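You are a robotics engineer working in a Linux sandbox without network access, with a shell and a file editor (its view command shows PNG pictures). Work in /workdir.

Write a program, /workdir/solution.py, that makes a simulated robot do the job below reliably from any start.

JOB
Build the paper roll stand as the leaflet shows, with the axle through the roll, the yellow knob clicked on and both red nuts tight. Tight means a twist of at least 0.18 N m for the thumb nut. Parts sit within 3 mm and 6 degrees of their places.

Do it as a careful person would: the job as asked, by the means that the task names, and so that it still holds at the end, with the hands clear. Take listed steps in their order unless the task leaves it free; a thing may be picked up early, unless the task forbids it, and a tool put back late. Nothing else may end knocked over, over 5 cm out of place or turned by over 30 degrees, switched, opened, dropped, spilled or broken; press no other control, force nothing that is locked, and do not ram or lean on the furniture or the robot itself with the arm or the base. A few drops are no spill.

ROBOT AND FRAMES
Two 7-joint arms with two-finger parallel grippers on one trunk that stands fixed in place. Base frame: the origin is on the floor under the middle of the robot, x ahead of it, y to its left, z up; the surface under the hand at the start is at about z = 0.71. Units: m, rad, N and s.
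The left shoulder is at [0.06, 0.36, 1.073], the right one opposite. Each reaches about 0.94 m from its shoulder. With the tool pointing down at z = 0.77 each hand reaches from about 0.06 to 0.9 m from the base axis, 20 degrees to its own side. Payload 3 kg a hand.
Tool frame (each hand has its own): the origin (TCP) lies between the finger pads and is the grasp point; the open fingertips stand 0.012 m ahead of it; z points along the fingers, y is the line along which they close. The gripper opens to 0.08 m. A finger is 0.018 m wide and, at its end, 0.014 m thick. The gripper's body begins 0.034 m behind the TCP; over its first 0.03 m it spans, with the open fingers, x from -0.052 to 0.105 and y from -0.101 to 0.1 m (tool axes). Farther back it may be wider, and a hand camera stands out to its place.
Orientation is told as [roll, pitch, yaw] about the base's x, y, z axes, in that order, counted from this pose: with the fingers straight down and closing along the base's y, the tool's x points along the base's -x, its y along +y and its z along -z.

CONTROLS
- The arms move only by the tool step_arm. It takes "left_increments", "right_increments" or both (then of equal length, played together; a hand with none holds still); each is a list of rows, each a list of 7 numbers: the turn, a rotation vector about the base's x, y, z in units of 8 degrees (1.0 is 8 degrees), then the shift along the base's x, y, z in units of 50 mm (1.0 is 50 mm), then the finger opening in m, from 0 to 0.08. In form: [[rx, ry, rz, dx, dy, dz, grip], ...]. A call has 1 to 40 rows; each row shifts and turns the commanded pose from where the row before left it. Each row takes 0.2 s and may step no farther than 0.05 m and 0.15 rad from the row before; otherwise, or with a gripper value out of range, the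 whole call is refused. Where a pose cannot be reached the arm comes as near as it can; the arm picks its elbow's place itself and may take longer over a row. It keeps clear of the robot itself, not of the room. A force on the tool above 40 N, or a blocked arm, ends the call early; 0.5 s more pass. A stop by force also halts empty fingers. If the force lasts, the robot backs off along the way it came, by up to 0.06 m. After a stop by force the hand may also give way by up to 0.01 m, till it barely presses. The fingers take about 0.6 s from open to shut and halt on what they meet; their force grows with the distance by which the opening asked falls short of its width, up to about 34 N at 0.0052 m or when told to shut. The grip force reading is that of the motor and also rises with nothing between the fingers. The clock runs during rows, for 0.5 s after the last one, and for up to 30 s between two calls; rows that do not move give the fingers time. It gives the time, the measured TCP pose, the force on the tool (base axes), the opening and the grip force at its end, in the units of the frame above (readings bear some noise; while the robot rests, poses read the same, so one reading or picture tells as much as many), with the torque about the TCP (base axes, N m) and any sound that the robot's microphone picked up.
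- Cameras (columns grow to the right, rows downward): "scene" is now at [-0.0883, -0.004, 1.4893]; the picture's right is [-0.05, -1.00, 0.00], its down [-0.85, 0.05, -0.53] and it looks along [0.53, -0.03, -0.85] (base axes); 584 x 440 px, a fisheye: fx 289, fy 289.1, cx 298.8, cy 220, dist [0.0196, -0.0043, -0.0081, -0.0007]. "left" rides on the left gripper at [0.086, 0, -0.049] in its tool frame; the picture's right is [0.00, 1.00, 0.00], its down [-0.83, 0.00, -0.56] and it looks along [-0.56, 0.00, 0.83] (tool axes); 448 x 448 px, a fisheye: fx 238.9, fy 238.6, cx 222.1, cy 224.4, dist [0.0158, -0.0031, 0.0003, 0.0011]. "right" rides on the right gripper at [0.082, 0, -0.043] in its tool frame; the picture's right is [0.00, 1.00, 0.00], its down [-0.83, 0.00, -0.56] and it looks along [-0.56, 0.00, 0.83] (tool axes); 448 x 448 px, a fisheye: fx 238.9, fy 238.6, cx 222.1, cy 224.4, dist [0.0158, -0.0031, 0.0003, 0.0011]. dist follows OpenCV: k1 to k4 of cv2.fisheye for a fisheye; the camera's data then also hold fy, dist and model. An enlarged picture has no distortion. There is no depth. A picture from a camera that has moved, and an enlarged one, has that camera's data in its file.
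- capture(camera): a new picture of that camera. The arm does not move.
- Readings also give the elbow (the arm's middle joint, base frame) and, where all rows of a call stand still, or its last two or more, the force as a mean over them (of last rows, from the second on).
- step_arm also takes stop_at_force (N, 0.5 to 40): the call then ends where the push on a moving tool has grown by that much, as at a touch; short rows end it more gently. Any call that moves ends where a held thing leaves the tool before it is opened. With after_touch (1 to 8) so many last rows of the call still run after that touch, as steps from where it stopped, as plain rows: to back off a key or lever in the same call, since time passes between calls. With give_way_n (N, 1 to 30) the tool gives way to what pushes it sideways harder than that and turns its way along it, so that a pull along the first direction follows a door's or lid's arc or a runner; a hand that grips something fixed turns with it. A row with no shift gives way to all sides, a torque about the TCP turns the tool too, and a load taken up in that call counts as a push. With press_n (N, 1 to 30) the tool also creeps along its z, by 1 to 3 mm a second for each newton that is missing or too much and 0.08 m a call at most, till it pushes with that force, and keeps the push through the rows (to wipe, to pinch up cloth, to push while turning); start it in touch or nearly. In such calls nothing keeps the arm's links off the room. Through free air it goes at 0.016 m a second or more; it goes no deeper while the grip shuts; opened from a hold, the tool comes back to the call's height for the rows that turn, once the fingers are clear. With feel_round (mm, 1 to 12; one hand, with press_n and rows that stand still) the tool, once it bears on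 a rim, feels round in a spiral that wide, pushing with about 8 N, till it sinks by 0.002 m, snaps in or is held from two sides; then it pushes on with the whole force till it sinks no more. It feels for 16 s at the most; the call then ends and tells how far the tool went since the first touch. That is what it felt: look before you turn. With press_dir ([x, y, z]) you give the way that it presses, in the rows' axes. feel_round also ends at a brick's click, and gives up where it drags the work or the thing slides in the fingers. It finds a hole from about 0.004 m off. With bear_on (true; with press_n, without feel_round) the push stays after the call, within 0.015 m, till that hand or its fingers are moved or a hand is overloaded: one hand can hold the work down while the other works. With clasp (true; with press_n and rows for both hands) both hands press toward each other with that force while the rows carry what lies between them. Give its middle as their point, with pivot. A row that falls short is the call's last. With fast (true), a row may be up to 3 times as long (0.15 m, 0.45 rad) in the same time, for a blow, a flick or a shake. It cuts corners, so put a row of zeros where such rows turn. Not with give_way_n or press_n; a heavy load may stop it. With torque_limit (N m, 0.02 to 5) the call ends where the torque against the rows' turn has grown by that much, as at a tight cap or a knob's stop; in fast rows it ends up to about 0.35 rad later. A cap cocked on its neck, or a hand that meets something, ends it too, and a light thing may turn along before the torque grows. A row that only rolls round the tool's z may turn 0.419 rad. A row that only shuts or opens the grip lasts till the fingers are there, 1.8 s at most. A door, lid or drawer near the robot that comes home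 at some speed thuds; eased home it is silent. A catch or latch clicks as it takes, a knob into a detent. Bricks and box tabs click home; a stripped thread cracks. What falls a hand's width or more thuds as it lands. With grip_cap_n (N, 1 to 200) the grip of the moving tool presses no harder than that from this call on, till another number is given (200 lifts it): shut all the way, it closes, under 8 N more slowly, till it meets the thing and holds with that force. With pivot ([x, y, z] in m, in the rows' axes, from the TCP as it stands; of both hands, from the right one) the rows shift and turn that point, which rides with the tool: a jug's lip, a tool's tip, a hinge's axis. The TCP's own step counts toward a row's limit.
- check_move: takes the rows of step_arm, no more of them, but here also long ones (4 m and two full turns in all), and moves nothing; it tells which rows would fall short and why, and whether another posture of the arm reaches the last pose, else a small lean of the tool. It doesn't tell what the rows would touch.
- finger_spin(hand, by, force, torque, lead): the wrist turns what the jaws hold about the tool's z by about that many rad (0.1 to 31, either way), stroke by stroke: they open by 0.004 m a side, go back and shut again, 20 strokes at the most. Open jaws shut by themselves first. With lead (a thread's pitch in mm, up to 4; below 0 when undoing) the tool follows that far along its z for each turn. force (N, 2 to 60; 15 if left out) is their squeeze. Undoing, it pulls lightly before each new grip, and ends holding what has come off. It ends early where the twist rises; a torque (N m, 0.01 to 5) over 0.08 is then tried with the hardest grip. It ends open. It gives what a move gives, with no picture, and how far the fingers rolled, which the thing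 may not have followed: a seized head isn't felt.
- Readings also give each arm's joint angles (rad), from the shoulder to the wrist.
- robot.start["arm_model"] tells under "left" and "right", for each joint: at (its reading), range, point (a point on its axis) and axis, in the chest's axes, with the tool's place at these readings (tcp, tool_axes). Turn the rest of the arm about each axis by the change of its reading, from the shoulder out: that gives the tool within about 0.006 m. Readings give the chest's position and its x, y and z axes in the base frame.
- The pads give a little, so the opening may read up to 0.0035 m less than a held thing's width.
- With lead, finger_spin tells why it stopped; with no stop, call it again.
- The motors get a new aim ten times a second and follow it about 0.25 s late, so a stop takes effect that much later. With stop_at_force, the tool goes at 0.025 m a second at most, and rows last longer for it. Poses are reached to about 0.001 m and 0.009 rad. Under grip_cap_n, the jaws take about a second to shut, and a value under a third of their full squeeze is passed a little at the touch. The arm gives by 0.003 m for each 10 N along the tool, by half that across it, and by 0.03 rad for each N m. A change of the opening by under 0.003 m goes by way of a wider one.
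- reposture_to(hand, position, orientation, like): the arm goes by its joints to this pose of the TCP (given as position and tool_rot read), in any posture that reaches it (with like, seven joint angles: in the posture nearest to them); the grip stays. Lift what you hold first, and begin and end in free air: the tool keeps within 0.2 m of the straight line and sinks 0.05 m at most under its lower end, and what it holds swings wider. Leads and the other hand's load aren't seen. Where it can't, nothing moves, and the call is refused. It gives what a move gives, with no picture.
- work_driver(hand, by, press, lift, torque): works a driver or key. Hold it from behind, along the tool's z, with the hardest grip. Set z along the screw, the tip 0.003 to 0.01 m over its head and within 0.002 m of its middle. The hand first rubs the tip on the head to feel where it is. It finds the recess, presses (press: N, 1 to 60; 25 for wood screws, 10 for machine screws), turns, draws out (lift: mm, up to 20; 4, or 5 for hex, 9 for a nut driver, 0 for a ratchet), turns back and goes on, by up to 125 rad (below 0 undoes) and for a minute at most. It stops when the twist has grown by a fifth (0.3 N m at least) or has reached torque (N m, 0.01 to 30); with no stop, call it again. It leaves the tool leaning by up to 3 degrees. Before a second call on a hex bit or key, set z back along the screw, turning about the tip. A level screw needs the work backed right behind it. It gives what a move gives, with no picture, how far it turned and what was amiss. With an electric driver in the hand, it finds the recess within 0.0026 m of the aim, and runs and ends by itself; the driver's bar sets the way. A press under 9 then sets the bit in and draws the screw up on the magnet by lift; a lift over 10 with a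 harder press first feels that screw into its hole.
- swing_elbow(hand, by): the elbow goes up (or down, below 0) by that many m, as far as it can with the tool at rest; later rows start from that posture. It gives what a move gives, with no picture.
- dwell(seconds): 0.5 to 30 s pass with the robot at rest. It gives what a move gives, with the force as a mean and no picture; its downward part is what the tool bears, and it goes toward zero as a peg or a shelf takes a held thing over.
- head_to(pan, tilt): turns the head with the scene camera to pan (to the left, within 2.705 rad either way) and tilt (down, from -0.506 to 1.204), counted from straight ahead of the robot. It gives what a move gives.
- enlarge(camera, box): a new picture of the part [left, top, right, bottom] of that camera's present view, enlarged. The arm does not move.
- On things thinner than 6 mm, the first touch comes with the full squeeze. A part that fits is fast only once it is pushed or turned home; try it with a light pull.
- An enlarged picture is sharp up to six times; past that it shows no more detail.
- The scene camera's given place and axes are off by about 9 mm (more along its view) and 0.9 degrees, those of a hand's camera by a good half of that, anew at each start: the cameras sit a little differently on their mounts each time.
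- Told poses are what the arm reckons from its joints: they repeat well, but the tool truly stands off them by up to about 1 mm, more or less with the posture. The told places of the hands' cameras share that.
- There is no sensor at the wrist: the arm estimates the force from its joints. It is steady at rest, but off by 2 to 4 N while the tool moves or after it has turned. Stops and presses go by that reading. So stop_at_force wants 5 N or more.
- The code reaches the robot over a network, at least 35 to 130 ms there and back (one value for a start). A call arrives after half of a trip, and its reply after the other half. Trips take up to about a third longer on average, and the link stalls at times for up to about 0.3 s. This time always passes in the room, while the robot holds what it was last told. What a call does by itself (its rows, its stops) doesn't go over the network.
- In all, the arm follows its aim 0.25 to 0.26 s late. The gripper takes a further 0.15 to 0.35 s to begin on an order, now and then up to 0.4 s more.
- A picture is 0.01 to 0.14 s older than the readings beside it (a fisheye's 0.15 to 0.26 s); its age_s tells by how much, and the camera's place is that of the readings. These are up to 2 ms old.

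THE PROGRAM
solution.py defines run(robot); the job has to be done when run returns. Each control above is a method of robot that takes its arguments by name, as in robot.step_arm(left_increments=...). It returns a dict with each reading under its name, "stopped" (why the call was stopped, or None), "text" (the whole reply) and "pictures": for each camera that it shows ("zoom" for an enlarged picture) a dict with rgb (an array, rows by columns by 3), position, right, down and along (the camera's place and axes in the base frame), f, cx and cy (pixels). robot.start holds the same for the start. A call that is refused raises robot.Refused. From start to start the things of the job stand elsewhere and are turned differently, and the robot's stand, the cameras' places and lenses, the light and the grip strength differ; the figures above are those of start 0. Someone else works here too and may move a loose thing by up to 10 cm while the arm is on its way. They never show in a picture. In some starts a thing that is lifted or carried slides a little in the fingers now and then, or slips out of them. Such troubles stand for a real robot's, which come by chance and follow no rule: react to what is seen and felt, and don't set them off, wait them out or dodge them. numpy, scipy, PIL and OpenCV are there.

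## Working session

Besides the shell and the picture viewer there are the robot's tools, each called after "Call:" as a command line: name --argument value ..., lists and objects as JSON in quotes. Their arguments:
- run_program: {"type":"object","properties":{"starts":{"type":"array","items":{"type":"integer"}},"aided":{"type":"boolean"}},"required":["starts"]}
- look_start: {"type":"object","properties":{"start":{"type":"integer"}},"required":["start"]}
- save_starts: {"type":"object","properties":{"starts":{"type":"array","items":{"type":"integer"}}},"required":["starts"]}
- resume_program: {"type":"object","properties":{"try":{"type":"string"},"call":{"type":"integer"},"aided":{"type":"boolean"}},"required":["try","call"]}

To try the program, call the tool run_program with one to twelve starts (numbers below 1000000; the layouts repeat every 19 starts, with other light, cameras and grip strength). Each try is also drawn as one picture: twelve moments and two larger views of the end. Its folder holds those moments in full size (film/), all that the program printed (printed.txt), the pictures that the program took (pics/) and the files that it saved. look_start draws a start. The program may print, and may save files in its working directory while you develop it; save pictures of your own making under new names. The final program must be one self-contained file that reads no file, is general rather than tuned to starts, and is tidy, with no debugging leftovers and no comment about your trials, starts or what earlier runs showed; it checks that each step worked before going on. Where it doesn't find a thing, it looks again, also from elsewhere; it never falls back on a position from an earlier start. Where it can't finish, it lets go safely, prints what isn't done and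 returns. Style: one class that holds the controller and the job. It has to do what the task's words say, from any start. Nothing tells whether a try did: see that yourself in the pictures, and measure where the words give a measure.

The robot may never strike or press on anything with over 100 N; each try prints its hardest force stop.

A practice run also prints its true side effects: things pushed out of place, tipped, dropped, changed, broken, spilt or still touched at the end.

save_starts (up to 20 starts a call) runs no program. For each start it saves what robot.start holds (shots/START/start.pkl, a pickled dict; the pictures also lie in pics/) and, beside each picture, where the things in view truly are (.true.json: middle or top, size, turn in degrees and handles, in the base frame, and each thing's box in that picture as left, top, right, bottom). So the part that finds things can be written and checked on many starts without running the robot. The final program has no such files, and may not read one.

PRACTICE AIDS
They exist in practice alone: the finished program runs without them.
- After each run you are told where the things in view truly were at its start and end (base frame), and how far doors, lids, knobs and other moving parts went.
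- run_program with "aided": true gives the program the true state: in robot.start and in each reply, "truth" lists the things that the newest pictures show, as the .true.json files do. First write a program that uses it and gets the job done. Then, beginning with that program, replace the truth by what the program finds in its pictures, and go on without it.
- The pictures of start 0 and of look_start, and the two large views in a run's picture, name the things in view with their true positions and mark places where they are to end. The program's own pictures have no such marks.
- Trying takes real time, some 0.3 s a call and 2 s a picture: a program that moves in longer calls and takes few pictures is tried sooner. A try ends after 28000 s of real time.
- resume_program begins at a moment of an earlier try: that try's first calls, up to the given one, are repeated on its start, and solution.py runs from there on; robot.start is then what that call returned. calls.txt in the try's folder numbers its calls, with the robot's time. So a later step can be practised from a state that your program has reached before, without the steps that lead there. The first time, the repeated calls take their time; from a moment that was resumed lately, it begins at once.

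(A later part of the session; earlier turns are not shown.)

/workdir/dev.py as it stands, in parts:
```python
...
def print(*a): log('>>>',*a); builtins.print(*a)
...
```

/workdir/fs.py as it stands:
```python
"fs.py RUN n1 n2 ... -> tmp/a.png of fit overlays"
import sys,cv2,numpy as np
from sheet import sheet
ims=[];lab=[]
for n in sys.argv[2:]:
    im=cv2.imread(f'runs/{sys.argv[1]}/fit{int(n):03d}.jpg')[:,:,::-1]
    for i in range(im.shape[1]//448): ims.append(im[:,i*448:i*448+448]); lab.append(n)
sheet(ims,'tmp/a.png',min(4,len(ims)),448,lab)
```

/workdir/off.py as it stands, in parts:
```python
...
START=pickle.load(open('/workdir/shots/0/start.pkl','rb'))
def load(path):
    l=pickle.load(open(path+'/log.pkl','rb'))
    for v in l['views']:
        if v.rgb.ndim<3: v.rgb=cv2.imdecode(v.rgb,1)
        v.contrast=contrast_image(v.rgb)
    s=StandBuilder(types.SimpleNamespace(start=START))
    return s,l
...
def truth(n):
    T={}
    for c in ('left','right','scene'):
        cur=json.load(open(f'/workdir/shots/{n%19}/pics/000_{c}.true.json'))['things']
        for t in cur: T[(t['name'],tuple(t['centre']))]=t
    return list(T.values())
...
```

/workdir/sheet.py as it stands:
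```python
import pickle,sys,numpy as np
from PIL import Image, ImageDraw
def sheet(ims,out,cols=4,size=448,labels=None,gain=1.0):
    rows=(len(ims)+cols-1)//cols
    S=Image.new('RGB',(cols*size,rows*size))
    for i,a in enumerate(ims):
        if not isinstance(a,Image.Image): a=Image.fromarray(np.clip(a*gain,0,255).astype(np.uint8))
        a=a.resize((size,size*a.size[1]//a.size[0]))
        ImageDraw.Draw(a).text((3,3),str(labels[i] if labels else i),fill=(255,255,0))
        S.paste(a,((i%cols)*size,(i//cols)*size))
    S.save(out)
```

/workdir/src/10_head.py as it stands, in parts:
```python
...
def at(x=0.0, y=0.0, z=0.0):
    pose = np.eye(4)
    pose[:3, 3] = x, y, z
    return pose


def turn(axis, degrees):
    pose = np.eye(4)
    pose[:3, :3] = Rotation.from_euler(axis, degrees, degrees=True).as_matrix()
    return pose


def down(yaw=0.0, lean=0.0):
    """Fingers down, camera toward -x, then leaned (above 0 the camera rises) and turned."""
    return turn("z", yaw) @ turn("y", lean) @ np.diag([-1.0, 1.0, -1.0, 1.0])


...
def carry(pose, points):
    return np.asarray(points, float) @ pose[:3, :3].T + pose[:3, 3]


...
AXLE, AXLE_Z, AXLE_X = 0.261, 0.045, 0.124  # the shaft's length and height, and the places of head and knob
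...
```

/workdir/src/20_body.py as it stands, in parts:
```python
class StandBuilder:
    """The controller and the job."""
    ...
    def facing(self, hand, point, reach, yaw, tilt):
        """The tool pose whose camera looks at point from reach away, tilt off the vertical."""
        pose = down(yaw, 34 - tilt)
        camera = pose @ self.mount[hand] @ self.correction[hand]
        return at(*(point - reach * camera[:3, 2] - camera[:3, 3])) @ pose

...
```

```bash
cd /workdir && sed -n '/begin start_nut (.nut1/,$p' runs/024_start5/log.txt | cut -c1-200 | awk '/stroke/{n++; if(length($0)<45 && n%8) next} {print}' | head -60
```

```text
== begin start_nut ('nut1', 'right')
 meas 119-119 #285 nut1 0.82 [0.6 1.2 0.8] [0. 0. 0.]
 meas 120-120 #287 nut1 0.83 [ 0.3 -0.   0.1] [0. 0. 0.]
 #289 t=432 step_arm {'stop_at_force': 9} r [ 350.9 -183.3  726.8] F[0.  0.  0.6] T[0.11 0.18 0.13] o44.9 
 meas 121-121 #292 board 0.80 [-0.3  1.2 -0.3] [ 0.   0.1 -0.1]
 meas 122-124 #294 nut1 0.85/0.86/0.85 [-0.2  0.4  0.8] [-0.1  0.3  0. ] | board 0.80/0.80 [-0.5  0.   0.3] [ 0.  -0.1  0. ]
 meas 125-127 #296 nut1 0.86/0.86/0.88 [-0.  -0.3 -0.3] [ 0.  0. -0.] | board 0.80/0.80 [-0.1  0.  -0.1] [-0.   0.   0.1]
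 meas 128-130 #298 nut1 0.86/0.86/0.87 [0.1 0.3 0.3] [ 0. -0.  0.] | board 0.79/0.79 [-0.2 -0.2  0. ] [-0.  0. -0.]
  lined [-0.4   0.23 -0.42]
 #299 t=444 step_arm {'stop_at_force': 9} r [ 448.8 -201.9  769.8] F[-0.5  0.2 -0.3] T[ 0.01 -0.01 -0.03] o26.7 
 #300 t=446 step_arm {'press_n': 5} r [ 447.7 -202.   762.3] F[-2.4 -1.2  3.3] T[-0.09 -0.02 -0.09] o26.4 
 #301 t=448 step_arm {'press_n': 4} r [ 447.8 -202.   762.2] F[-0.7 -3.7  5.5] T[ 0.11 -0.24  0.08] o26.4 
== 9 call 302 t=450
== begin tighten ('nut1', 'right')
 meas 131-131 #304 nut1 0.85 [-0.3 -0.3 -0.3] [0.1 0.  0. ] | board 0.88 [ 0.9  1.4 -0.2] [ 0.1  0.  -0.1]
  stroke 16.9 [27.1] [0.05]
 meas 132-132 #338 nut1 0.82 [-0.2 -0.1 -1.7] [0.  0.1 0. ] | board 0.88 [ 0.3  0.2 -0.1] [-0.   0.  -0.1]
  stroke 15.2 [27.1] [-0.02]
 meas 133-133 #373 nut1 0.82 [ 0.   0.  -1.4] [-0.   0.1 -0. ] | board 0.88 [-0.1  0.   0.2] [0.1 0.  0.2]
  stroke 13.8 [26.4] [-0.16]
 meas 134-134 #407 nut1 0.83 [ 0.3 -0.4 -1.5] [0.  0.1 0. ] | board 0.86 [-0.   0.1  0.4] [-0.   0.   0.2]
 meas 135-135 #433 nut1 0.85 [ 0.   0.1 -0.9] [0.  0.1 0. ] | board 0.87 [ 0.2  0.5 -0.6] [-0. -0.  0.]
  stroke 11.4 [25.4] [0.5]
 meas 136-136 #446 nut1 0.85 [-0.1 -0.1 -0.2] [0. 0. 0.] | board 0.87 [0.2 0.1 0.2] [ 0.   0.  -0.4]
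 meas 137-137 #456 nut1 0.85 [ 0.4 -0.1  0.2] [0.  0.1 0. ] | board 0.88 [ 0.3  0.6 -0.3] [ 0.  -0.   0.2]
 meas 138-138 #473 nut1 0.83 [ 0.3 -0.3 -0.1] [0.  0.1 0. ] | board 0.86 [-0.1  0.   0.5] [-0.   0.   0.1]
  stroke 10.8 [25.1] [-0.13]
 meas 139-139 #479 nut1 0.85 [-0.1 -0.  -0. ] [ 0.  0. -0.] | board 0.88 [ 0.4 -0.1 -0.5] [ 0.  -0.  -0.1]
 meas 140-140 #492 nut1 0.84 [ 0.1 -0.3  0.3] [0. 0. 0.] | board 0.87 [0.1 0.2 0.4] [0.  0.  0.1]
 meas 141-141 #506 nut1 0.83 [ 0.3 -0.3 -0.2] [0.  0.1 0. ] | board 0.87 [ 0.   0.  -0.1] [-0.   0.   0.1]
  stroke 11.1 [25.4] [-0.15]
 meas 142-142 #515 nut1 0.84 [ 0.1 -0.1  0. ] [-0. -0. -0.] | board 0.87 [0.1 0.  0.1] [-0.1 -0.   0. ]
!! ['tighten:1297']
>>> Trouble: the nut1 does not get tight.
== T2 call 520 t=894
recover {'left': None, 'right': None} set()
 #521 t=896 dwell {'seconds': 1.5} 
recovered {'left': None, 'right': None}
 meas 143-143 #529 board 0.82 [-0.8 -0.4 -0.3] [ 0.   0.  -0.2]
 #530 t=912 step_arm {'stop_at_force': 9} r [ 450.1 -202.2  755.5] F[ 0.1 -0.6  0.5] T[0.05 0.19 0.17] o39.9 
 meas 144-144 #531 nut1 0.88 [-0.4 -0.5  0.2] [-0.1  0.1 -0. ] | board 0.81 [-0.4  0.2  0.3] [-0.1 -0.1 -0.1]
  stroke 10.6 [27.1 27.1 25.7 25.4 26.4 27.1 27.1 26.7 25.7] [ 0.36  0.08 -0.16  0.63  0.62  0.38  0.2   0.02 -0.1 ]
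== 10 call 544 t=928
== begin start_nut ('nut2', 'left')
 meas 145-145 #548 nut2 0.82 [1.9 0.7 1. ] [0. 0. 0.]
 meas 146-146 #550 nut2 0.82 [-0.2 -0.  -0.2] [0. 0. 0.]
 #552 t=939 step_arm {'stop_at_force': 9} r [ 371.7 -518.7  727. ] F[-1.1  0.5 -0.9] T[-0.14 -0.13  0.04] o44.6 
 meas 147-147 #556 board 0.81 [ 0.1 -1.6 -0.5] [ 0.2 -0.  -0.5]
 meas 148-150 #558 nut2 0.79/0.68/0.68 [0.2 0.2 0.6] [ 0.  0. -0.] | board 0.80/0.75 [-0.1  0.2 -0. ] [-0.1 -0.   0. ]
 meas 151-153 #561 nut2 0.80/0.71/0.72 [ 0.2  0.5 -0.1] [-0.   0.1 -0. ] | board 0.79/0.76 [-0.1  0.   0.2] [-0.1  0.   0. ]
 meas 154-156 #563 nut2 0.78/0.71/0.71 [-0.2 -0.1 -0.2] [-0.  -0.1  0. ] | board 0.79/0.74 [ 0.1 -0.3  0. ] [-0.  0.  0.]
  lined [-0.03 -0.03  0.09]
 #564 t=955 step_arm {'stop_at_force': 9} r [443.5  47.8 769.9] F[-1.3 -0.9  1.9] T[ 0.09 -0.22 -0.16] o26.7 
 #565 t=957 step_arm {'press_n': 5} r [443.5  47.4 764.7] F[-0.5 -0.9  1.7] T[ 0.11  0.03 -0.16] o26.7 
 #566 t=959 step_arm {'press_n': 4} r [443.   47.5 762.3] F[-1.1 -2.7  3.7] T[ 0.28 -0.28 -0.09] o26.7 
== 11 call 567 t=961
== begin tighten ('nut2', 'left')
 meas 157-157 #571 board 0.90 [ 0.5 -0.7 -0.3] [ 0.2 -0.1 -0.1]
 #572 t=973 step_arm {'stop_at_force': 9} l [442.4  47.9 757.5] F[ 0.1  0.4 -0.1] T[0.17 0.08 0.04] o39.6 
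 meas 158-158 #573 nut2 0.85 [-0.7 -0.4  1.1] [-0. -0.  0.] | board 0.88 [ 0.  -0.4  0.2] [-0.   0.1 -0.2]
```

```bash
cd /workdir && ls -l --time-style=full-iso solution.py runs/024_*/log.txt runs/024_*/solution.py | awk '{print $7,$9}'; nproc; sed -n '/begin tighten (.nut2/,$p' runs/024_start5/log.txt | cut -c1-220 | awk '/stroke/{n++; if(length($0)<45 && n%30) next} {print}' | sed -n 4,52p; sed -n '/begin tighten (.nut1/,/T2/p' runs/024_start5/log.txt | grep stroke | tr -d '\n' | sed 's/stroke//g'
```

```text
07:47:54.148689532 runs/024_start0/log.txt
07:17:41.521253261 runs/024_start0/solution.py
07:24:53.914043955 runs/024_start1/log.txt
07:18:32.824495268 runs/024_start1/solution.py
07:23:06.286995979 runs/024_start2/log.txt
07:17:41.389237054 runs/024_start2/solution.py
09:30:33.273417099 runs/024_start5/log.txt
07:17:39.340609041 runs/024_start5/solution.py
07:27:47.791233332 runs/024_start6/log.txt
07:18:29.154915030 runs/024_start6/solution.py
07:24:24.450895502 runs/024_start7/log.txt
07:17:40.319400620 runs/024_start7/solution.py
07:16:40.295562677 solution.py
2
 meas 158-158 #573 nut2 0.85 [-0.7 -0.4  1.1] [-0. -0.  0.] | board 0.88 [ 0.  -0.4  0.2] [-0.   0.1 -0.2]
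 meas 159-159 #606 nut2 0.88 [ 0.5  0.2 -1.5] [0.1 0.1 0. ] | board 0.89 [1.1 0.6 0. ] [-0.1 -0.   0.1]
 meas 160-160 #640 nut2 0.88 [ 0.3 -0.9 -1.3] [0.2 0.1 0. ] | board 0.88 [1.2 0.6 0. ] [0. 0. 0.]
 meas 161-161 #674 nut2 0.88 [ 0.2 -1.  -1.4] [0.2 0.  0. ] | board 0.88 [ 1.1  0.6 -0. ] [-0.  -0.   0.1]
  stroke 12.8 [25.1] [0.46]
 meas 162-162 #708 nut2 0.88 [-0.1 -0.9 -1. ] [0.1 0.1 0. ] | board 0.89 [1.  0.1 0. ] [0. 0. 0.]
 #719 t=1279 step_arm {} l [443.4  45.2 755.7] F[ 1.1  0.7 -1.1] T[-0.02  0.14  0.07] o0.0 stopped in row 11 (left hand): the held thing left the tool; the commanded pose is now the measured one
!! ['tighten:1291', 'stroke:1400', 'stroke:1269', 'play:405']
>>> Trouble: a part slipped out of the fingers.
== T3 call 719 t=1279
recover {'left': None, 'right': None} set()
 #720 t=1282 dwell {'seconds': 1.5} 
recovered {'left': None, 'right': None}
 meas 163-165 #729 board 0.18/0.89/0.89 [16.2 10.5 -1. ] [ 0.7 -0.5 -3.4]
 #730 t=1300 step_arm {'stop_at_force': 9} l [452.8  38.3 768.2] F[-0.1 -1.   0.9] T[ 0.1  -0.18  0.  ] o39.6 stopped in row 6 (left hand): the force on the tool changed by as much as was asked; the commanded pose now li
 meas 166-166 #731 nut2 0.84 [-0.9 -0.2  2.1] [-0.   0.1 -0. ] | board 0.88 [-0.7 -0.   1.1] [-0.5  0.6  0.3]
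 meas 167-167 #741 nut2 0.85 [1.5 0.9 0.1] [0.2 0.3 0. ] | board 0.88 [ 1.3 -0.1 -0.2] [-0.1 -0.1 -0.8]
 meas 168-168 #759 nut2 0.85 [ 1.2 -0.6  0.3] [0.2 0.2 0. ] | board 0.88 [ 1.2  1.1 -0. ] [ 0.  -0.  -0.2]
 meas 169-169 #780 nut2 0.86 [ 0.5 -1.2 -0. ] [0.2 0.2 0. ] | board 0.88 [1.2 0.7 0. ] [-0.   0.   0.1]
 meas 170-170 #803 nut2 0.87 [ 1.3 -0.7  0.3] [0.2 0.2 0. ] | board 0.89 [1.  1.4 0. ] [-0.   0.  -0.1]
 meas 171-171 #828 nut2 0.85 [ 1.2 -1.  -0. ] [0.2 0.1 0. ] | board 0.88 [ 1.3  0.7 -0. ] [ 0.  -0.  -0.3]
  stroke 12.0 [25.7] [0.69]
 meas 172-172 #857 nut2 0.86 [ 1.1 -1.1 -0.1] [0.1 0.1 0. ] | board 0.88 [1.3 0.7 0. ] [-0.   0.  -0.2]
 meas 173-173 #882 nut2 0.84 [ 2.2 -0.4  0.3] [0.1 0.1 0. ] | board 0.88 [0.9 1.5 0. ] [ 0.   0.  -0.5]
 meas 174-174 #912 nut2 0.85 [ 1.8 -0.7 -0.1] [0.1 0.1 0. ] | board 0.88 [ 1.1  0.9 -0. ] [-0.  -0.  -0.4]
 meas 175-175 #941 nut2 0.84 [ 2.1 -0.8  0.1] [0.1 0.1 0. ] | board 0.88 [1.3 1.5 0. ] [-0.  -0.  -0.3]
  stroke 12.2 [25.4] [0.15]
 meas 176-176 #970 nut2 0.85 [ 1.7 -0.8  0.2] [0.1 0.1 0. ] | board 0.88 [1.2 1.  0. ] [ 0.   0.  -0.4]
 meas 177-177 #1005 nut2 0.83 [ 1.4 -1.6  0.1] [0.1 0.1 0. ] | board 0.88 [ 2.   1.1 -0. ] [-0.  -0.  -0.3]
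!! ['tighten:1297']
>>> Trouble: the nut2 does not get tight.
== T4 call 1037 t=1936
recover {'left': None, 'right': None} set()
 #1038 t=1938 dwell {'seconds': 1.5} 
recovered {'left': None, 'right': None}
 meas 178-178 #1048 board 0.90 [ 0.3  0.2 -0.2] [ 0.1 -0.  -0.1]
 #1049 t=1957 step_arm {'stop_at_force': 9} l [478.7  19.7 755.9] F[-0.7 -2.2 -0.2] T[ 0.01 -0.1   0.07] o39.9 
 meas 179-179 #1050 nut2 0.86 [-0.7 -0.4 -0.7] [-0.  0. -0.] | board 0.88 [-0.1 -0.1  0.3] [ 0.   0.1 -0.1]
 meas 180-180 #1063 nut2 0.86 [0.7 0.6 0.2] [0.1 0.1 0. ] | board 0.88 [ 1.2  0.4 -0.1] [-0.1 -0.1 -0.1]
 meas 181-181 #1085 nut2 0.86 [ 0.7 -0.7  0.4] [0.2 0.1 0. ] | board 0.89 [1.3 0.6 0. ] [-0.   0.  -0.2]
  stroke 12.0 [25.7] [-0.15]
 meas 182-182 #1111 nut2 0.86 [ 0.8 -0.9  0. ] [0.2 0.1 0. ] | board 0.88 [ 1.1  0.7 -0. ] [ 0.  -0.  -0.1]
 meas 183-183 #1140 nut2 0.87 [ 0.7 -0.7  0.2] [0.1 0.1 0. ] | board 0.88 [0.9 0.5 0. ] [-0.   0.  -0.1]
 meas 184-184 #1169 nut2 0.86 [ 1.2 -1.   0.1] [0.1 0.1 0. ] | board 0.88 [1.3 0.8 0. ] [-0.   0.  -0.2]
 meas 185-185 #1203 nut2 0.85 [ 1.1 -1.3  0.1] [0.1 0.1 0. ] | board 0.88 [ 1.5  1.  -0. ] [-0.  -0.  -0.1]
  stroke 12.3 [26.4] [-0.05]
 meas 186-186 #1237 nut2 0.86 [ 1.1 -0.8 -0.2] [0.1 0.1 0. ] | board 0.88 [ 0.9  0.4 -0. ] [-0.  -0.  -0.3]
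 meas 187-187 #1266 nut2 0.85 [ 1.  -0.9  0.3] [0.1 0.  0. ] | board 0.88 [1.2 0.7 0. ] [-0.   0.  -0.1]
 meas 188-188 #1300 nut2 0.85 [ 1.2 -1.2 -0. ] [0.1 0.1 0. ] | board 0.88 [1.4 0.8 0. ] [ 0.   0.  -0.2]
   16.9 [27.1] [-0.01]   16.9 [25.4] [-0.1]   16.9 [27.1] [-0.1]   16.9 [26.1] [-0.13]   16.9 [26.4] [-0.04]   16.9 [27.1] [-0.07]   16.9 [25.4] [-0.02]   16.9 [27.1] [0.05]   15.2 [26.4] [-0.08]   15.2 [26.1] [0.06]   15.2 [27.1] [0.03]   15.2 [25.4] [-0.07]   15.2 [27.1] [-0.05]   15.2 [26.4] [0.12]   15.2 [26.1] [-0.18]   15.2 [27.1] [-0.02]   13.8 [25.4] [-0.01]   13.8 [27.1] [0.03]   13.8 [26.4] [-0.16]   13.8 [26.1] [-0.01]   13.8 [27.1] [-0.09]   13.8 [25.4] [-0.07]   13.8 [27.1] [0.08]   13.8 [26.4] [-0.16]   11.9 [26.1] [0.08]   11.9 [27.1] [-0.12]   11.9 [25.4] [-0.05]   11.9 [27.1] [-0.05]   11.9 [26.4] [-0.03]   11.9 [26.4] [0.54]   11.4 [25.4] [0.56]   11.4 [25.4] [0.5]   11.4 [25.4] [0.53]   11.0 [25.4] [0.63]   11.0 [25.1] [0.31]   11.5 [25.4] [0.21]   11.5 [25.4] [0.11]   11.5 [25.4] [0.1]   11.5 [25.4] [0.16]   10.8 [25.1] [-0.13]   11.3 [25.4] [-0.04]   11.3 [25.4] [-0.06]   11.3 [25.4] [-0.28]   11.2 [25.4] [-0.02]   11.2 [25.4] [0.04]   11.2 [25.4] [-0.23]   11.1 [25.4] [-0.27]   11.1 [25.4] [-0.15]   10.9 [25.4] [-0.42]
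```

```bash
cd /workdir && sed -n '300,318p' runs/024_start0/calls.txt | tr '\n' ';'; echo; grep -h "^== " runs/024_start0/log.txt | grep call | tr '\n' ';'; echo; grep -c crack runs/024_start5/log.txt; for n in 1 2 6 7; do echo "--- $n"; grep -n -B7 -m1 '!!' runs/024_start$n/log.txt | cut -c1-330; done; echo; grep -n -B5 -A12 -m1 '!!' runs/024_start5/log.txt | cut -c1-250
```

```text
300 460.8 s enlarge;301 463.0 s step_arm;302 464.6 s step_arm;303 467.4 s step_arm;304 469.1 s step_arm;305 471.9 s step_arm;306 473.1 s step_arm;307 474.7 s step_arm;308 477.4 s step_arm;309 479.8 s step_arm;310 482.6 s step_arm;311 484.2 s step_arm;312 486.9 s step_arm;313 489.1 s step_arm;314 491.9 s step_arm;315 493.5 s step_arm;316 496.3 s step_arm;317 498.1 s step_arm;318 500.8 s step_arm;
== 1 call 30 t=52;== 2 call 64 t=120;== 3 call 78 t=145;== 4 call 116 t=202;== 5 call 173 t=281;== 6 call 214 t=349;== 7 call 243 t=383;== 8 call 277 t=424;== 9 call 298 t=459;== 10 call 506 t=824;== 11 call 531 t=854;== 12 call 699 t=1176;== 13 call 700 t=1180;
0
--- 1
79- meas 70-70 #170 roll 0.89 [-0.1  0.8 -1.3] [0.  0.  0.2] | axle 0.74 [-2.2 -0.2  0.2] [0.  1.  1.2] | board 0.76 [ 0.6 -0.4  0.1] [-0. -0. -0.]
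80-  seat axle [0.  0.6 0.2] [0.3 0.9 1.1]
81-  seat roll [0.  1.3 0.7] [0.3 0.  0.1]
82-== 5 call 171 t=277
83-== begin mount_knob ()
84- #175 check: right hand would fall short: row 10, 11, 12 (row 10: joint 3, 7 at its end (1 is at the shoulder); short by 0.011 m and 0.0 rad; another posture of the arm reaches the last pose)
85- #177 t=288 step_arm {} r [ 358.1 -222.1  818.7] F[-1.4  0.   1.2] T[-0.19 -0.06 -0.01] o46.2 right hand out of reach, approached as far as the arm can: row 10 (row 10: joint 3, 7 at its end (1 is at the shoulder); short by 0.024 m and 0.0 rad)
86:!! ['mount_knob:1146', 'take:885', 'go:466', 'move:421']
--- 2
51-== 4 call 107 t=186
52-== begin mount_roll ()
53- meas 41-43 #111 roll 0.55/0.72/0.67 [ 7.9 -3.1  8.2] [0.  0.4 2.6]
54- meas 44-44 #115 axle 0.84 [-1.2  1.3 -0.4] [0.  0.2 0.1]
55- meas 45-45 #117 axle 0.80 [-0.  -0.4  0.3] [ 0. -0. -0.]
56- #119 t=201 step_arm {'stop_at_force': 9} l [532.8 547.6 731.7] F[ 0.7 -0.3  1.4] T[ 0.23  0.01 -0.15] o46.2 
57- #121 t=207 step_arm {} l [672.6 823.1 866. ] F[1.2 0.9 0.2] T[ 0.05  0.07 -0.15] o26.9 left hand out of reach, approached as far as the arm can: row 12 (row 12: the arm is stretched; short by 0.006 m and 0.0 rad)
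58:!! ['mount_roll:1114', 'thread_roll:1094', 'go:466', 'move:421']
--- 6
34- meas 17-17 #69 fork2 0.87 [ 0.6  3.2 -0.5] [ 0.1 -0.2 -0.6]
35- meas 18-18 #71 fork2 0.88 [ 0.2 -0.1  0.1] [ 0.  -0.  -0.1]
36- #73 t=129 step_arm {'stop_at_force': 9} r [ 498.1 -204.5  727.9] F[-0.1  2.   1.5] T[-0.23 -0.03 -0.14] o72.2 
37- meas 19-21 #80 fork2 0.85/0.85/0.85 [-0.4 -0.6  0.6] [-0.5 -0.   0.1]
38- meas 22-24 #82 fork2 0.83/0.83/0.83 [ 0.1  0.  -0.2] [ 0.  -0.1 -0. ]
39- #83 t=148 step_arm {'stop_at_force': 9} l [449.5  13.6 924.6] F[0.5 0.2 1.6] T[ 0.28 -0.07  0.11] o74.5 
40- #90 t=161 step_arm {} l [544.9 -82.3 939.7] F[-0.7 -0.7  0.6] T[ 0.26 -0.33 -0.28] o0.0 heard: thud stopped in row 9 (left hand): the held thing left the tool; the commanded pose is now the measured one
41:!! ['mount_fork:1000', 'go:466', 'move:413', 'play:405']
--- 7
55- #116 t=190 step_arm {'stop_at_force': 9} l [407.4 546.3 732.4] F[0.5 0.3 0.8] T[-0.07 -0.02  0.04] o46.3 
56- meas 44-46 #119 axle 0.68/0.73/0.74 [ 1.7  0.2 -1.5] [0.  3.8 0.4] | roll 0.00/0.37 [ 0.2 -0.2  0.3] [ 0. -0. -0.]
57- meas 47-49 #121 axle 0.85/0.86/0.85 [-1.8 -0.2 -0. ] [0.  0.5 0.2] | roll 0.81/0.81 [-0.1 -1.7 -2.7] [-0.  -0.2  0.1]
58- meas 50-52 #123 axle 0.84/0.85/0.75 [-0.3  0.5  0.2] [0.  0.1 0. ] | roll 0.80/0.80 [-0.   0.5  0.2] [-0.  0. -0.]
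59-  lined [-0.33 -0.26  0.56]
60- #124 t=202 step_arm {'stop_at_force': 9} l [460.2 772.2 745. ] F[0.3 2.  0.8] T[ 0.    0.04 -0.06] o26.8 
61- meas 53-53 #125 roll 0.79 [16.8 -1.9 -0.5] [-0.  -0.   0.1]
62:!! ['mount_roll:1114', 'thread_roll:1104']

76-  seat axle [ 0.  -0.4 -0.1] [-0.   1.1  1.4]
77-  seat roll [0. 1. 0.] [-0. -0.  0.]
78-== 5 call 166 t=260
79-== begin mount_knob ()
80- meas 73-75 #173 knob 0.04/0.04/0.04 [0. 0. 0.] [ 0.  0. -0.]
81:!! ['mount_knob:1146', 'take:886', 'measure:1404', 'measure:834']
82->>> Trouble: the knob is not where it was.
83-== T1 call 173 t=272
84-recover {'left': None, 'right': None} {'knob'}
85- #174 t=274 dwell {'seconds': 1.5} 
86- spot knob view 47 [ 382.1 -590.8  709.8] [-0.1 -0.  -0. ] 0.76*0.9 0.23*0.0 0.37*0.0
87-recovered {'left': None, 'right': None}
88- meas 76-76 #185 knob 0.79 [ 2.4 -0.4  0.8] [0.  0.1 0. ]
89- meas 77-77 #187 knob 0.80 [-0.2 -0.   0.1] [0. 0. 0.]
90- #189 t=294 step_arm {'stop_at_force': 9} r [ 384.1 -591.2  727.1] F[ 0.  -0.5  0.5] T[ 0.13 -0.01  0.04] o45.9 
91- meas 78-80 #196 knob 0.81/0.81/0.81 [ 0.2 -0.3 -0.3] [ 0.3 -0.7 -0. ] | board 0.88/0.88 [-0.4 -0.9  0.4] [0.1 0.3 0.1]
92- meas 81-83 #198 knob 0.81/0.82/0.81 [-0.5  0.2  0.2] [ 0.1  0.2 -0. ] | axle 0.74/0.74 [2.3 0.7 0.7] [-0.  -0.   0.2]
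93- meas 84-86 #201 knob 0.79/0.80/0.80 [-0.1 -0.1 -0.3] [ 0.1 -0.3  0. ] | axle 0.71/0.72/0.72 [-0.2 -0.1  0. ] [-0.  0. -0.]
```

```bash
cd /workdir && grep spot runs/024_start2/log.txt | cut -c1-200; sed -n 50,100p runs/024_start7/log.txt | cut -c1-200; python3 - <<'E'
import pickle,glob,numpy as np
np.set_printoptions(precision=2,suppress=True,linewidth=200)
for st in (1,0):
  for f in sorted(glob.glob(f'/workdir/runs/024_start{st}/mark_*.pkl'),key=lambda f:pickle.load(open(f,'rb'))['calls'])[:13 if st==0 else 7]:
    r=pickle.load(open(f,'rb'))['reading']; ks=[k for k in r if 'joint' in k]
    print(f[-22:],*[np.array(r[k]) for k in ks])
print(ks, pickle.load(open('/workdir/shots/0/start.pkl','rb'))['arm_model']['left']['range'])
E
python3 fs.py 024_start7 46 49 52 53
```

```text
 spot board view 0 None 0.63*0.6 0.52*0.6 0.37*0.5 0.40*0.5 0.33*0.4 0.33*0.5
 spot board view 1 [630.3  55.7 729.8] [  0.   -0.1 -84.5] 0.87*0.9 0.81*0.9 0.43*0.7 0.45*0.7 0.42*0.7 0.46*0.7
 spot fork1 view 8 [ 577.7 -328.6  720.4] [-0.  -0.1 -0.7] 0.87*1.0 0.87*1.0 0.68*1.0 0.69*1.0 0.87*1.0 0.86*1.0 0.67*1.0 0.68*1.0 0.42*0.6 0.42*0.6 0.27*0.5 0.26*0.5
 spot fork2 view 8 [ 574.6 -238.9  720.4] [ 0.1 -0.1 -0.2] 0.87*1.0 0.86*1.0 0.67*1.0 0.68*1.0 0.43*0.6 0.45*0.7 0.28*0.4 0.30*0.4 0.47*0.5 0.49*0.5 0.45*0.5 0.46*0.5
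 spot small tray view 8 [ 577.6 -281.4  709.5] [ 0.   0.  89.3] 0.80*0.9 0.48*0.6 0.44*0.7
 spot knob view 8 [ 436.1 -302.4  710. ] [ 0.  -0.1 -0. ] 0.79*1.0 0.35*0.0 0.30*0.0
 spot nut1 view 8 [ 425.6 -360.4  709.8] [-0. -0.  0.] 0.87*1.0 0.79*1.0
 spot nut2 view 8 [453.9  82.3 710. ] [ 0.  0. -0.] 0.79*1.0
 spot ledge view 9 [700.5 426.5 721.1] [-0.1  0.  94.5] 0.81*0.9 0.83*0.9 0.60*0.8 0.61*0.8 0.62*0.7 0.62*0.7
 spot bar view 9 [492.9 410.4 721.4] [-0.2  0.  94.4] 0.87*1.0 0.90*1.0 0.46*0.0 0.46*0.0 0.33*0.0 0.33*0.0
 spot axle view 9 [533.4 534.5 729.4] [ -0.   -0.1 -85.6] 0.91*1.0 0.91*1.0 0.67*0.9 0.69*0.9 0.65*0.8 0.65*0.8 0.77*0.8 0.78*0.8 0.50*0.9 0.54*0.9 0.52*0.9 0.59*0.9
 spot roll view 9 [700.3 423.9 728.8] [-0.1  3.3 91.4] 0.80*0.7 0.87*1.0 0.72*0.8 0.70*0.9 0.78*0.8 0.79*0.8
 spot large tray view 9 [617.4 421.6 709.7] [-0.   0.  94.4] 0.77*1.0 0.61*0.6 0.50*0.6
== 4 call 105 t=177
== begin mount_roll ()
 meas 41-41 #108 roll 0.88 [ 1.1 -1.1 -0.1] [ 0.  -0.3 -0.1]
 meas 42-42 #112 axle 0.84 [-0.2  0.1  0.6] [0.  0.2 0. ]
 meas 43-43 #114 axle 0.81 [ 0.6  0.1 -0.2] [ 0. -0. -0.]
 #116 t=190 step_arm {'stop_at_force': 9} l [407.4 546.3 732.4] F[0.5 0.3 0.8] T[-0.07 -0.02  0.04] o46.3 
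 meas 44-46 #119 axle 0.68/0.73/0.74 [ 1.7  0.2 -1.5] [0.  3.8 0.4] | roll 0.00/0.37 [ 0.2 -0.2  0.3] [ 0. -0. -0.]
 meas 47-49 #121 axle 0.85/0.86/0.85 [-1.8 -0.2 -0. ] [0.  0.5 0.2] | roll 0.81/0.81 [-0.1 -1.7 -2.7] [-0.  -0.2  0.1]
 meas 50-52 #123 axle 0.84/0.85/0.75 [-0.3  0.5  0.2] [0.  0.1 0. ] | roll 0.80/0.80 [-0.   0.5  0.2] [-0.  0. -0.]
  lined [-0.33 -0.26  0.56]
 #124 t=202 step_arm {'stop_at_force': 9} l [460.2 772.2 745. ] F[0.3 2.  0.8] T[ 0.    0.04 -0.06] o26.8 
 meas 53-53 #125 roll 0.79 [16.8 -1.9 -0.5] [-0.  -0.   0.1]
!! ['mount_roll:1114', 'thread_roll:1104']
>>> Trouble: the axle does not go through the roll.
== T1 call 125 t=202
recover {'left': 'axle', 'right': None} set()
 #126 t=204 dwell {'seconds': 1.5} 
 #127 t=206 step_arm {'stop_at_force': 15} l [458.1 805.8 745. ] F[ 0.9 -0.5 -1.4] T[ 0.02 -0.12 -0.09] o26.8 
recovered {'left': 'axle', 'right': None}
 meas 54-56 #131 axle 0.64/0.55/0.61 [-0.2 -0.7  0.2] [-0.  -1.1 -0.1] | roll 0.00/0.00 [-0.  0.  0.] [-0.  0.  0.]
 meas 57-59 #133 axle 0.84/0.85/0.84 [-0.5  0.4  0.4] [0.  0.8 0.2] | roll 0.72/0.74/0.74 [ 0.9 -0.   0.2] [0.  0.  0.1]
 meas 60-62 #135 axle 0.85/0.85/0.76 [ 0.9  0.2 -0.6] [0. 0. 0.] | roll 0.73/0.80 [ 0.1 -0.2 -0.3] [-0. -0.  0.]
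  lined [-0.14  0.63  1.32]
 #136 t=217 step_arm {'stop_at_force': 9} l [458.3 753.3 744.2] F[ 0.1  1.4 -0.7] T[-0.04 -0.01  0.  ] o26.8 
 meas 63-63 #137 roll 0.77 [19.8  0.   0.1] [-0.  0. -0.]
!! ['mount_roll:1114', 'thread_roll:1104']
>>> Trouble: the axle does not go through the roll.
== T2 call 137 t=217
recover {'left': 'axle', 'right': None} set()
 #138 t=220 dwell {'seconds': 1.5} 
 #139 t=222 step_arm {'stop_at_force': 15} l [456.9 787.  744.3] F[0.2 0.  0. ] T[-0.02  0.14  0.03] o26.8 
recovered {'left': 'axle', 'right': None}
 meas 64-66 #142 axle 0.65/0.50/0.54 [ 0.2 -0.6  0.2] [-0.  -0.7 -0.2] | roll 0.00/0.00 [0. 0. 0.] [-0.  0. -0.]
 meas 67-69 #144 axle 0.85/0.85/0.86 [-0.3  0.3 -0. ] [0.  0.9 0. ] | roll 0.75/0.78 [ 1.1 -0.6  0.2] [-0.   0.1 -0.1]
 meas 70-72 #146 axle 0.85/0.85/0.85 [ 0.3  0.1 -0.2] [ 0.  0. -0.] | roll 0.84/0.84 [ 0.   0.1 -0.4] [ 0. -0. -0.]
  lined [0.09 0.33 0.14]
 #147 t=232 step_arm {'stop_at_force': 9} l [460.3 734.  744.2] F[-1.   3.8 -0.8] T[0.04 0.2  0.13] o26.8 
 meas 73-73 #148 roll 0.73 [20.2 -0.1  0.2] [-0.  0. -0.]
!! ['mount_roll:1114', 'thread_roll:1104']
>>> Trouble: the axle does not go through the roll.
== T3 call 148 t=232
recover {'left': 'axle', 'right': None} set()
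 #149 t=234 dwell {'seconds': 1.5} 
 #150 t=236 step_arm {'stop_at_force': 15} l [457.7 767.2 745. ] F[ 1.1 -0.7 -0.6] T[ 0.01 -0.15 -0.13] o26.8 
recovered {'left': 'axle', 'right': None}
 meas 74-76 #154 axle 0.56/0.46/0.49 [ 0.3 -0.1  0.8] [-0.  -2.9  0.2] | roll 0.00/0.00 [0. 0. 0.] [0. 0. 0.]
 meas 77-79 #156 axle 0.86/0.71/0.85 [-1.5  0.3 -0.6] [0.  2.3 0.1] | roll 0.69/0.73/0.67 [ 0.9  0.8 -0.3] [0.  0.2 0.6]
 meas 80-82 #158 axle 0.85/0.85/0.84 [ 0.9 -0.   0.2] [-0.  -0.3  0.1] | roll 0.70/0.76/0.79 [ 0.1  0.5 -1.3] [0.  0.7 0.3]
 meas 83-85 #160 axle 0.84/0.77/0.82 [-0.1  0.1 -0.2] [0.  0.4 0. ] | roll 0.68/0.75/0.71 [-0.  0.  0.] [-0.  0. -0.]
  lined [-1.24  0.62 -0.64]
 #162 t=250 step_arm {'stop_at_force': 9} l [455.7 712.5 742.8] F[-0.4  3.1  1.5] T[-0.01  0.13  0.06] o26.8 
/024_start1/mark_1.pkl [ 0.24 -0.41 -0.22  2.48 -0.08  1.33  0.07] [ 0.37 -0.43 -0.34  2.48 -0.12  1.34  0.12] [ 4.71 -2.09]
/024_start1/mark_3.pkl [ 0.92  0.52 -0.63  2.12  0.5   0.64 -1.59] [-0.39 -0.43  0.36  2.47  0.13  1.34 -0.13] [ 2.97 -4.01]
/024_start1/mark_2.pkl [ 0.92  0.52 -0.63  2.12  0.5   0.64 -1.59] [-0.39 -0.43  0.36  2.47  0.13  1.34 -0.13] [ 2.97 -4.01]
/024_start1/mark_4.pkl [ 1.08  0.78 -0.55  1.67  0.52  0.85 -1.24] [-2.33  0.55  2.41  2.46 -0.31  1.39  0.3 ] [ 3.14 -3.49]
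/024_start1/mark_5.pkl [ 0.86  0.57 -0.4   1.94  0.33  0.69 -1.27] [-2.31  0.56  2.39  2.46 -0.32  1.39  0.31] [ 1.92 -4.71]
024_start1/mark_T1.pkl [ 0.68 -0.5  -0.62  2.47 -0.24  1.36  0.24] [-2.66 -0.14  2.86  2.71 -2.13 -0.06  2.09] [ 0.   -6.28]
024_start1/mark_T2.pkl [ 0.68 -0.5  -0.62  2.47 -0.24  1.36  0.24] [-2.24  0.29  2.38  3.03 -1.13  0.18  0.97] [1.05 0.  ]
/024_start0/mark_1.pkl [ 0.28 -0.41 -0.26  2.48 -0.09  1.33  0.09] [ 0.29 -0.42 -0.27  2.48 -0.1   1.33  0.1 ] [ 4.71 -2.09]
/024_start0/mark_2.pkl [ 1.29  0.18 -0.44  2.58  0.2   0.41  0.55] [ 0.1  -0.41 -0.09  2.48 -0.03  1.33  0.02] [ 4.36 -2.09]
/024_start0/mark_3.pkl [ 0.71  0.13 -0.17  2.41  0.04  0.6  -1.05] [ 0.1  -0.41 -0.09  2.48 -0.03  1.33  0.02] [ 2.62 -3.14]
/024_start0/mark_4.pkl [ 1.03  0.63 -0.22  1.8   0.2   0.72 -0.81] [-0.11 -0.41  0.1   2.48  0.04  1.33 -0.03] [ 3.49 -3.32]
/024_start0/mark_5.pkl [ 1.05  0.45 -0.32  2.11  0.25  0.61 -0.96] [-0.1  -0.4   0.09  2.48  0.03  1.33 -0.03] [ 2.97 -4.71]
/024_start0/mark_6.pkl [-0.48  0.48  0.88  2.52  0.86  0.15 -2.04] [ 0.19 -0.41 -0.18  2.48 -0.06  1.33  0.06] [ 2.09 -4.71]
/024_start0/mark_7.pkl [ 0.11  0.32  0.56  2.2  -0.27  0.69 -0.65] [ 0.63 -0.31 -0.19  2.86  0.17  0.28 -0.51] [ 3.49 -2.97]
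/024_start0/mark_8.pkl [-0.16  0.36  0.47  2.63  1.71  0.66  0.23] [ 0.62 -0.01 -0.07  2.82  0.11  0.23 -0.34] [ 3.84 -1.75]
/024_start0/mark_9.pkl [-0.36 -0.42  0.33  2.48  0.12  1.33 -0.12] [ 0.77  0.38 -0.14  2.61  0.36  0.15  0.13] [ 2.44 -4.89]
024_start0/mark_10.pkl [-0.36 -0.42  0.33  2.48  0.12  1.33 -0.12] [ 0.68  0.25 -0.09  2.66  0.11  0.24  0.75] [ 2.09 -5.24]
024_start0/mark_11.pkl [-0.36 -0.42  0.33  2.47  0.12  1.33 -0.12] [ 1.17  0.65 -0.2   2.06  0.25  0.46  1.33] [ 1.22 -5.76]
024_start0/mark_12.pkl [-0.27  0.4   0.75  2.59 -0.83  0.37  0.3 ] [ 0.76 -0.52 -0.69  2.46 -0.28  1.38  0.27] [ 4.19 -3.14]
024_start0/mark_13.pkl [-0.82 -0.55  0.74  2.46  0.31  1.39 -0.31] [ 0.76 -0.52 -0.69  2.46 -0.28  1.38  0.27] [ 3.67 -3.14]
['left_joint angles', 'right_joint angles', "left joints allow a turn about the tool's z of"] [[-2.86234, 2.86234], [-1.72788, 1.72788], [-2.86234, 2.86234], [0.10472, 3.03687], [-2.86234, 2.86234], [-0.57596, 3.12414], [-3.64774, 2.07694]]
```

View /workdir/tmp/a.png

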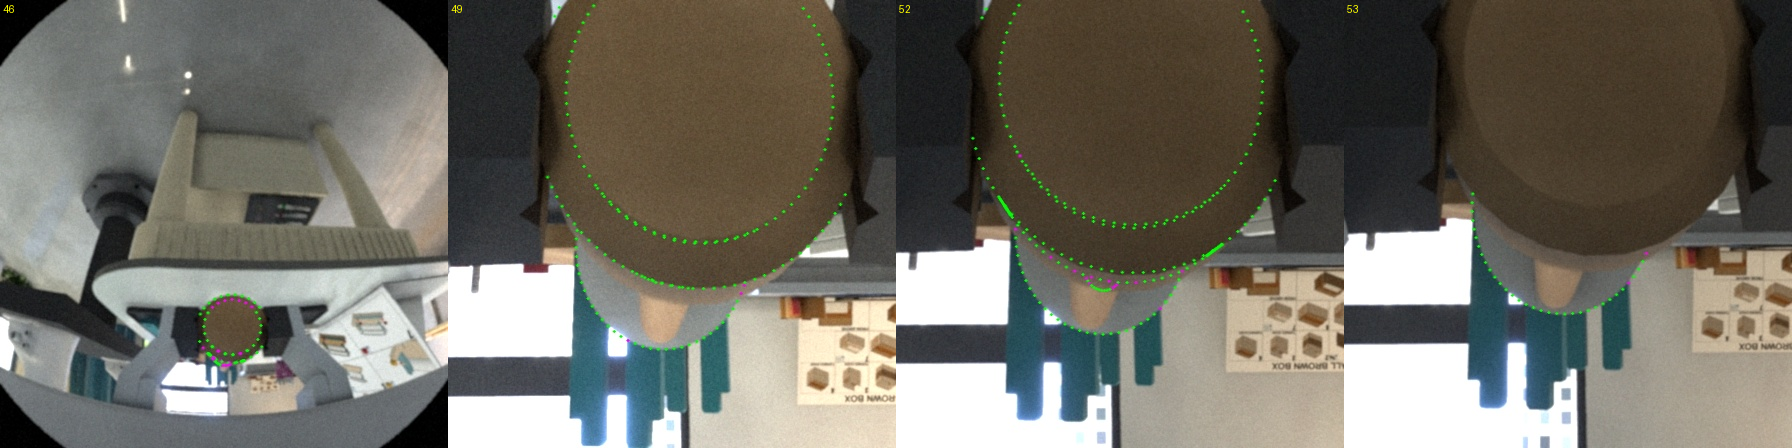

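```bash
cd /workdir
cat > o16.py <<'E'
exec(open('off.py').read())
import importlib.util
K={}; exec(open('kin.py').read(),K)
s=StandBuilder(types.SimpleNamespace(start=START))
for n in range(19):
    t=[t for t in truth(n) if 'paper roll' in t['name']][0]
    roll=at(*t['centre'])@turn('z',t['yaw']+90)
    out=[]
    for lean in (-10,0):
        p=roll@at(-.125-AXLE,0,.11)@at(-.0115,0,.002)@down(0,lean)
        r=K['best']('left',p[:3,3],p[:3,:3]); out.append(None if r is None else round(r[1][3],2))
    obs=[]
    for reach,tilt,yaw in ((.4,58,60),(.4,58,120),(.5,62,65),(.5,62,115)):
        q=s.facing('right',carry(roll,[-.13,0,.03]),reach,yaw,tilt); r=K['best']('right',q[:3,3],q[:3,:3]); obs.append((np.round(q[:3,3],2).tolist(),None if r is None else float(round(r[1][3],1))))
    print(n,np.round(p[:3,3],2),out,*obs)
E
python3 o16.py
```

```text
0 [0.43 0.75 0.85] [np.float64(2.15), np.float64(2.25)] ([0.31, 0.27, 0.98], 2.0) ([0.55, 0.27, 0.98], 1.0) ([0.28, 0.17, 1.01], 2.4) ([0.58, 0.17, 1.01], 1.5)
1 [0.58 0.88 0.85] [np.float64(1.15), np.float64(1.37)] ([0.42, 0.4, 0.98], 1.1) ([0.67, 0.4, 0.98], None) ([0.4, 0.3, 1.01], 1.8) ([0.69, 0.3, 1.01], None)
2 [0.58 0.82 0.85] [np.float64(1.51), np.float64(1.63)] ([0.48, 0.34, 0.98], 1.4) ([0.72, 0.34, 0.98], None) ([0.45, 0.23, 1.01], 1.9) ([0.75, 0.24, 1.01], None)
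3 [0.44 0.88 0.85] [np.float64(1.68), np.float64(1.83)] ([0.31, 0.4, 0.98], 1.4) ([0.56, 0.4, 0.98], None) ([0.29, 0.3, 1.01], 1.9) ([0.58, 0.3, 1.01], None)
4 [0.45 0.79 0.85] [np.float64(2.01), np.float64(2.11)] ([0.33, 0.31, 0.98], 1.8) ([0.58, 0.31, 0.98], None) ([0.31, 0.21, 1.01], 2.3) ([0.61, 0.21, 1.01], 1.1)
5 [0.5  0.67 0.85] [np.float64(2.15), np.float64(2.25)] ([0.36, 0.19, 0.98], 2.2) ([0.61, 0.19, 0.98], 1.1) ([0.34, 0.09, 1.01], 2.5) ([0.64, 0.09, 1.01], 1.4)
6 [0.53 0.83 0.85] [np.float64(1.62), np.float64(1.76)] ([0.39, 0.35, 0.98], 1.5) ([0.63, 0.35, 0.98], None) ([0.36, 0.25, 1.01], 2.0) ([0.66, 0.25, 1.01], None)
7 [0.46 0.82 0.85] [np.float64(1.9), np.float64(2.01)] ([0.35, 0.34, 0.98], 1.7) ([0.6, 0.34, 0.98], None) ([0.33, 0.23, 1.01], 2.1) ([0.62, 0.23, 1.01], 0.8)
8 [0.48 0.73 0.85] [np.float64(2.07), np.float64(2.17)] ([0.38, 0.25, 0.98], 2.0) ([0.63, 0.25, 0.98], None) ([0.36, 0.15, 1.01], 2.4) ([0.65, 0.15, 1.01], 1.1)
9 [0.54 0.74 0.85] [np.float64(1.85), np.float64(1.96)] ([0.39, 0.26, 0.98], 1.9) ([0.64, 0.26, 0.98], None) ([0.37, 0.16, 1.01], 2.3) ([0.66, 0.16, 1.01], 1.0)
10 [0.59 0.72 0.85] [np.float64(1.74), np.float64(1.85)] ([0.44, 0.24, 0.98], 1.9) ([0.69, 0.24, 0.98], None) ([0.42, 0.14, 1.01], 2.3) ([0.72, 0.14, 1.01], None)
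11 [0.65 0.72 0.85] [np.float64(1.53), np.float64(1.63)] ([0.54, 0.24, 0.98], 1.6) ([0.79, 0.24, 0.98], None) ([0.51, 0.14, 1.01], 2.0) ([0.81, 0.14, 1.01], None)
12 [0.61 0.78 0.85] [np.float64(1.51), np.float64(1.62)] ([0.51, 0.3, 0.98], 1.4) ([0.76, 0.3, 0.98], None) ([0.49, 0.2, 1.01], 1.9) ([0.78, 0.2, 1.01], None)
13 [0.43 0.71 0.85] [np.float64(2.27), np.float64(2.36)] ([0.33, 0.23, 0.98], 2.1) ([0.58, 0.23, 0.98], 1.1) ([0.3, 0.13, 1.01], 2.5) ([0.6, 0.13, 1.01], 1.5)
14 [0.46 0.85 0.85] [np.float64(1.76), np.float64(1.89)] ([0.34, 0.37, 0.98], 1.5) ([0.59, 0.37, 0.98], None) ([0.32, 0.27, 1.01], 2.0) ([0.61, 0.27, 1.01], None)
15 [0.62 0.81 0.85] [np.float64(1.29), np.float64(1.46)] ([0.48, 0.33, 0.98], 1.4) ([0.72, 0.33, 0.98], None) ([0.45, 0.23, 1.01], 1.9) ([0.75, 0.23, 1.01], None)
16 [0.45 0.73 0.85] [np.float64(2.19), np.float64(2.27)] ([0.38, 0.26, 0.98], 1.9) ([0.63, 0.26, 0.98], None) ([0.36, 0.15, 1.01], 2.3) ([0.65, 0.15, 1.01], 1.1)
17 [0.65 0.74 0.85] [np.float64(1.44), np.float64(1.58)] ([0.49, 0.26, 0.98], 1.7) ([0.74, 0.26, 0.98], None) ([0.47, 0.16, 1.01], 2.1) ([0.76, 0.16, 1.01], None)
18 [0.52 0.73 0.85] [np.float64(1.95), np.float64(2.07)] ([0.35, 0.25, 0.98], 2.0) ([0.6, 0.25, 0.98], 0.7) ([0.33, 0.15, 1.01], 2.4) ([0.63, 0.15, 1.01], 1.3)<string>:17: RuntimeWarning: divide by zero encountered in scalar divide
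```

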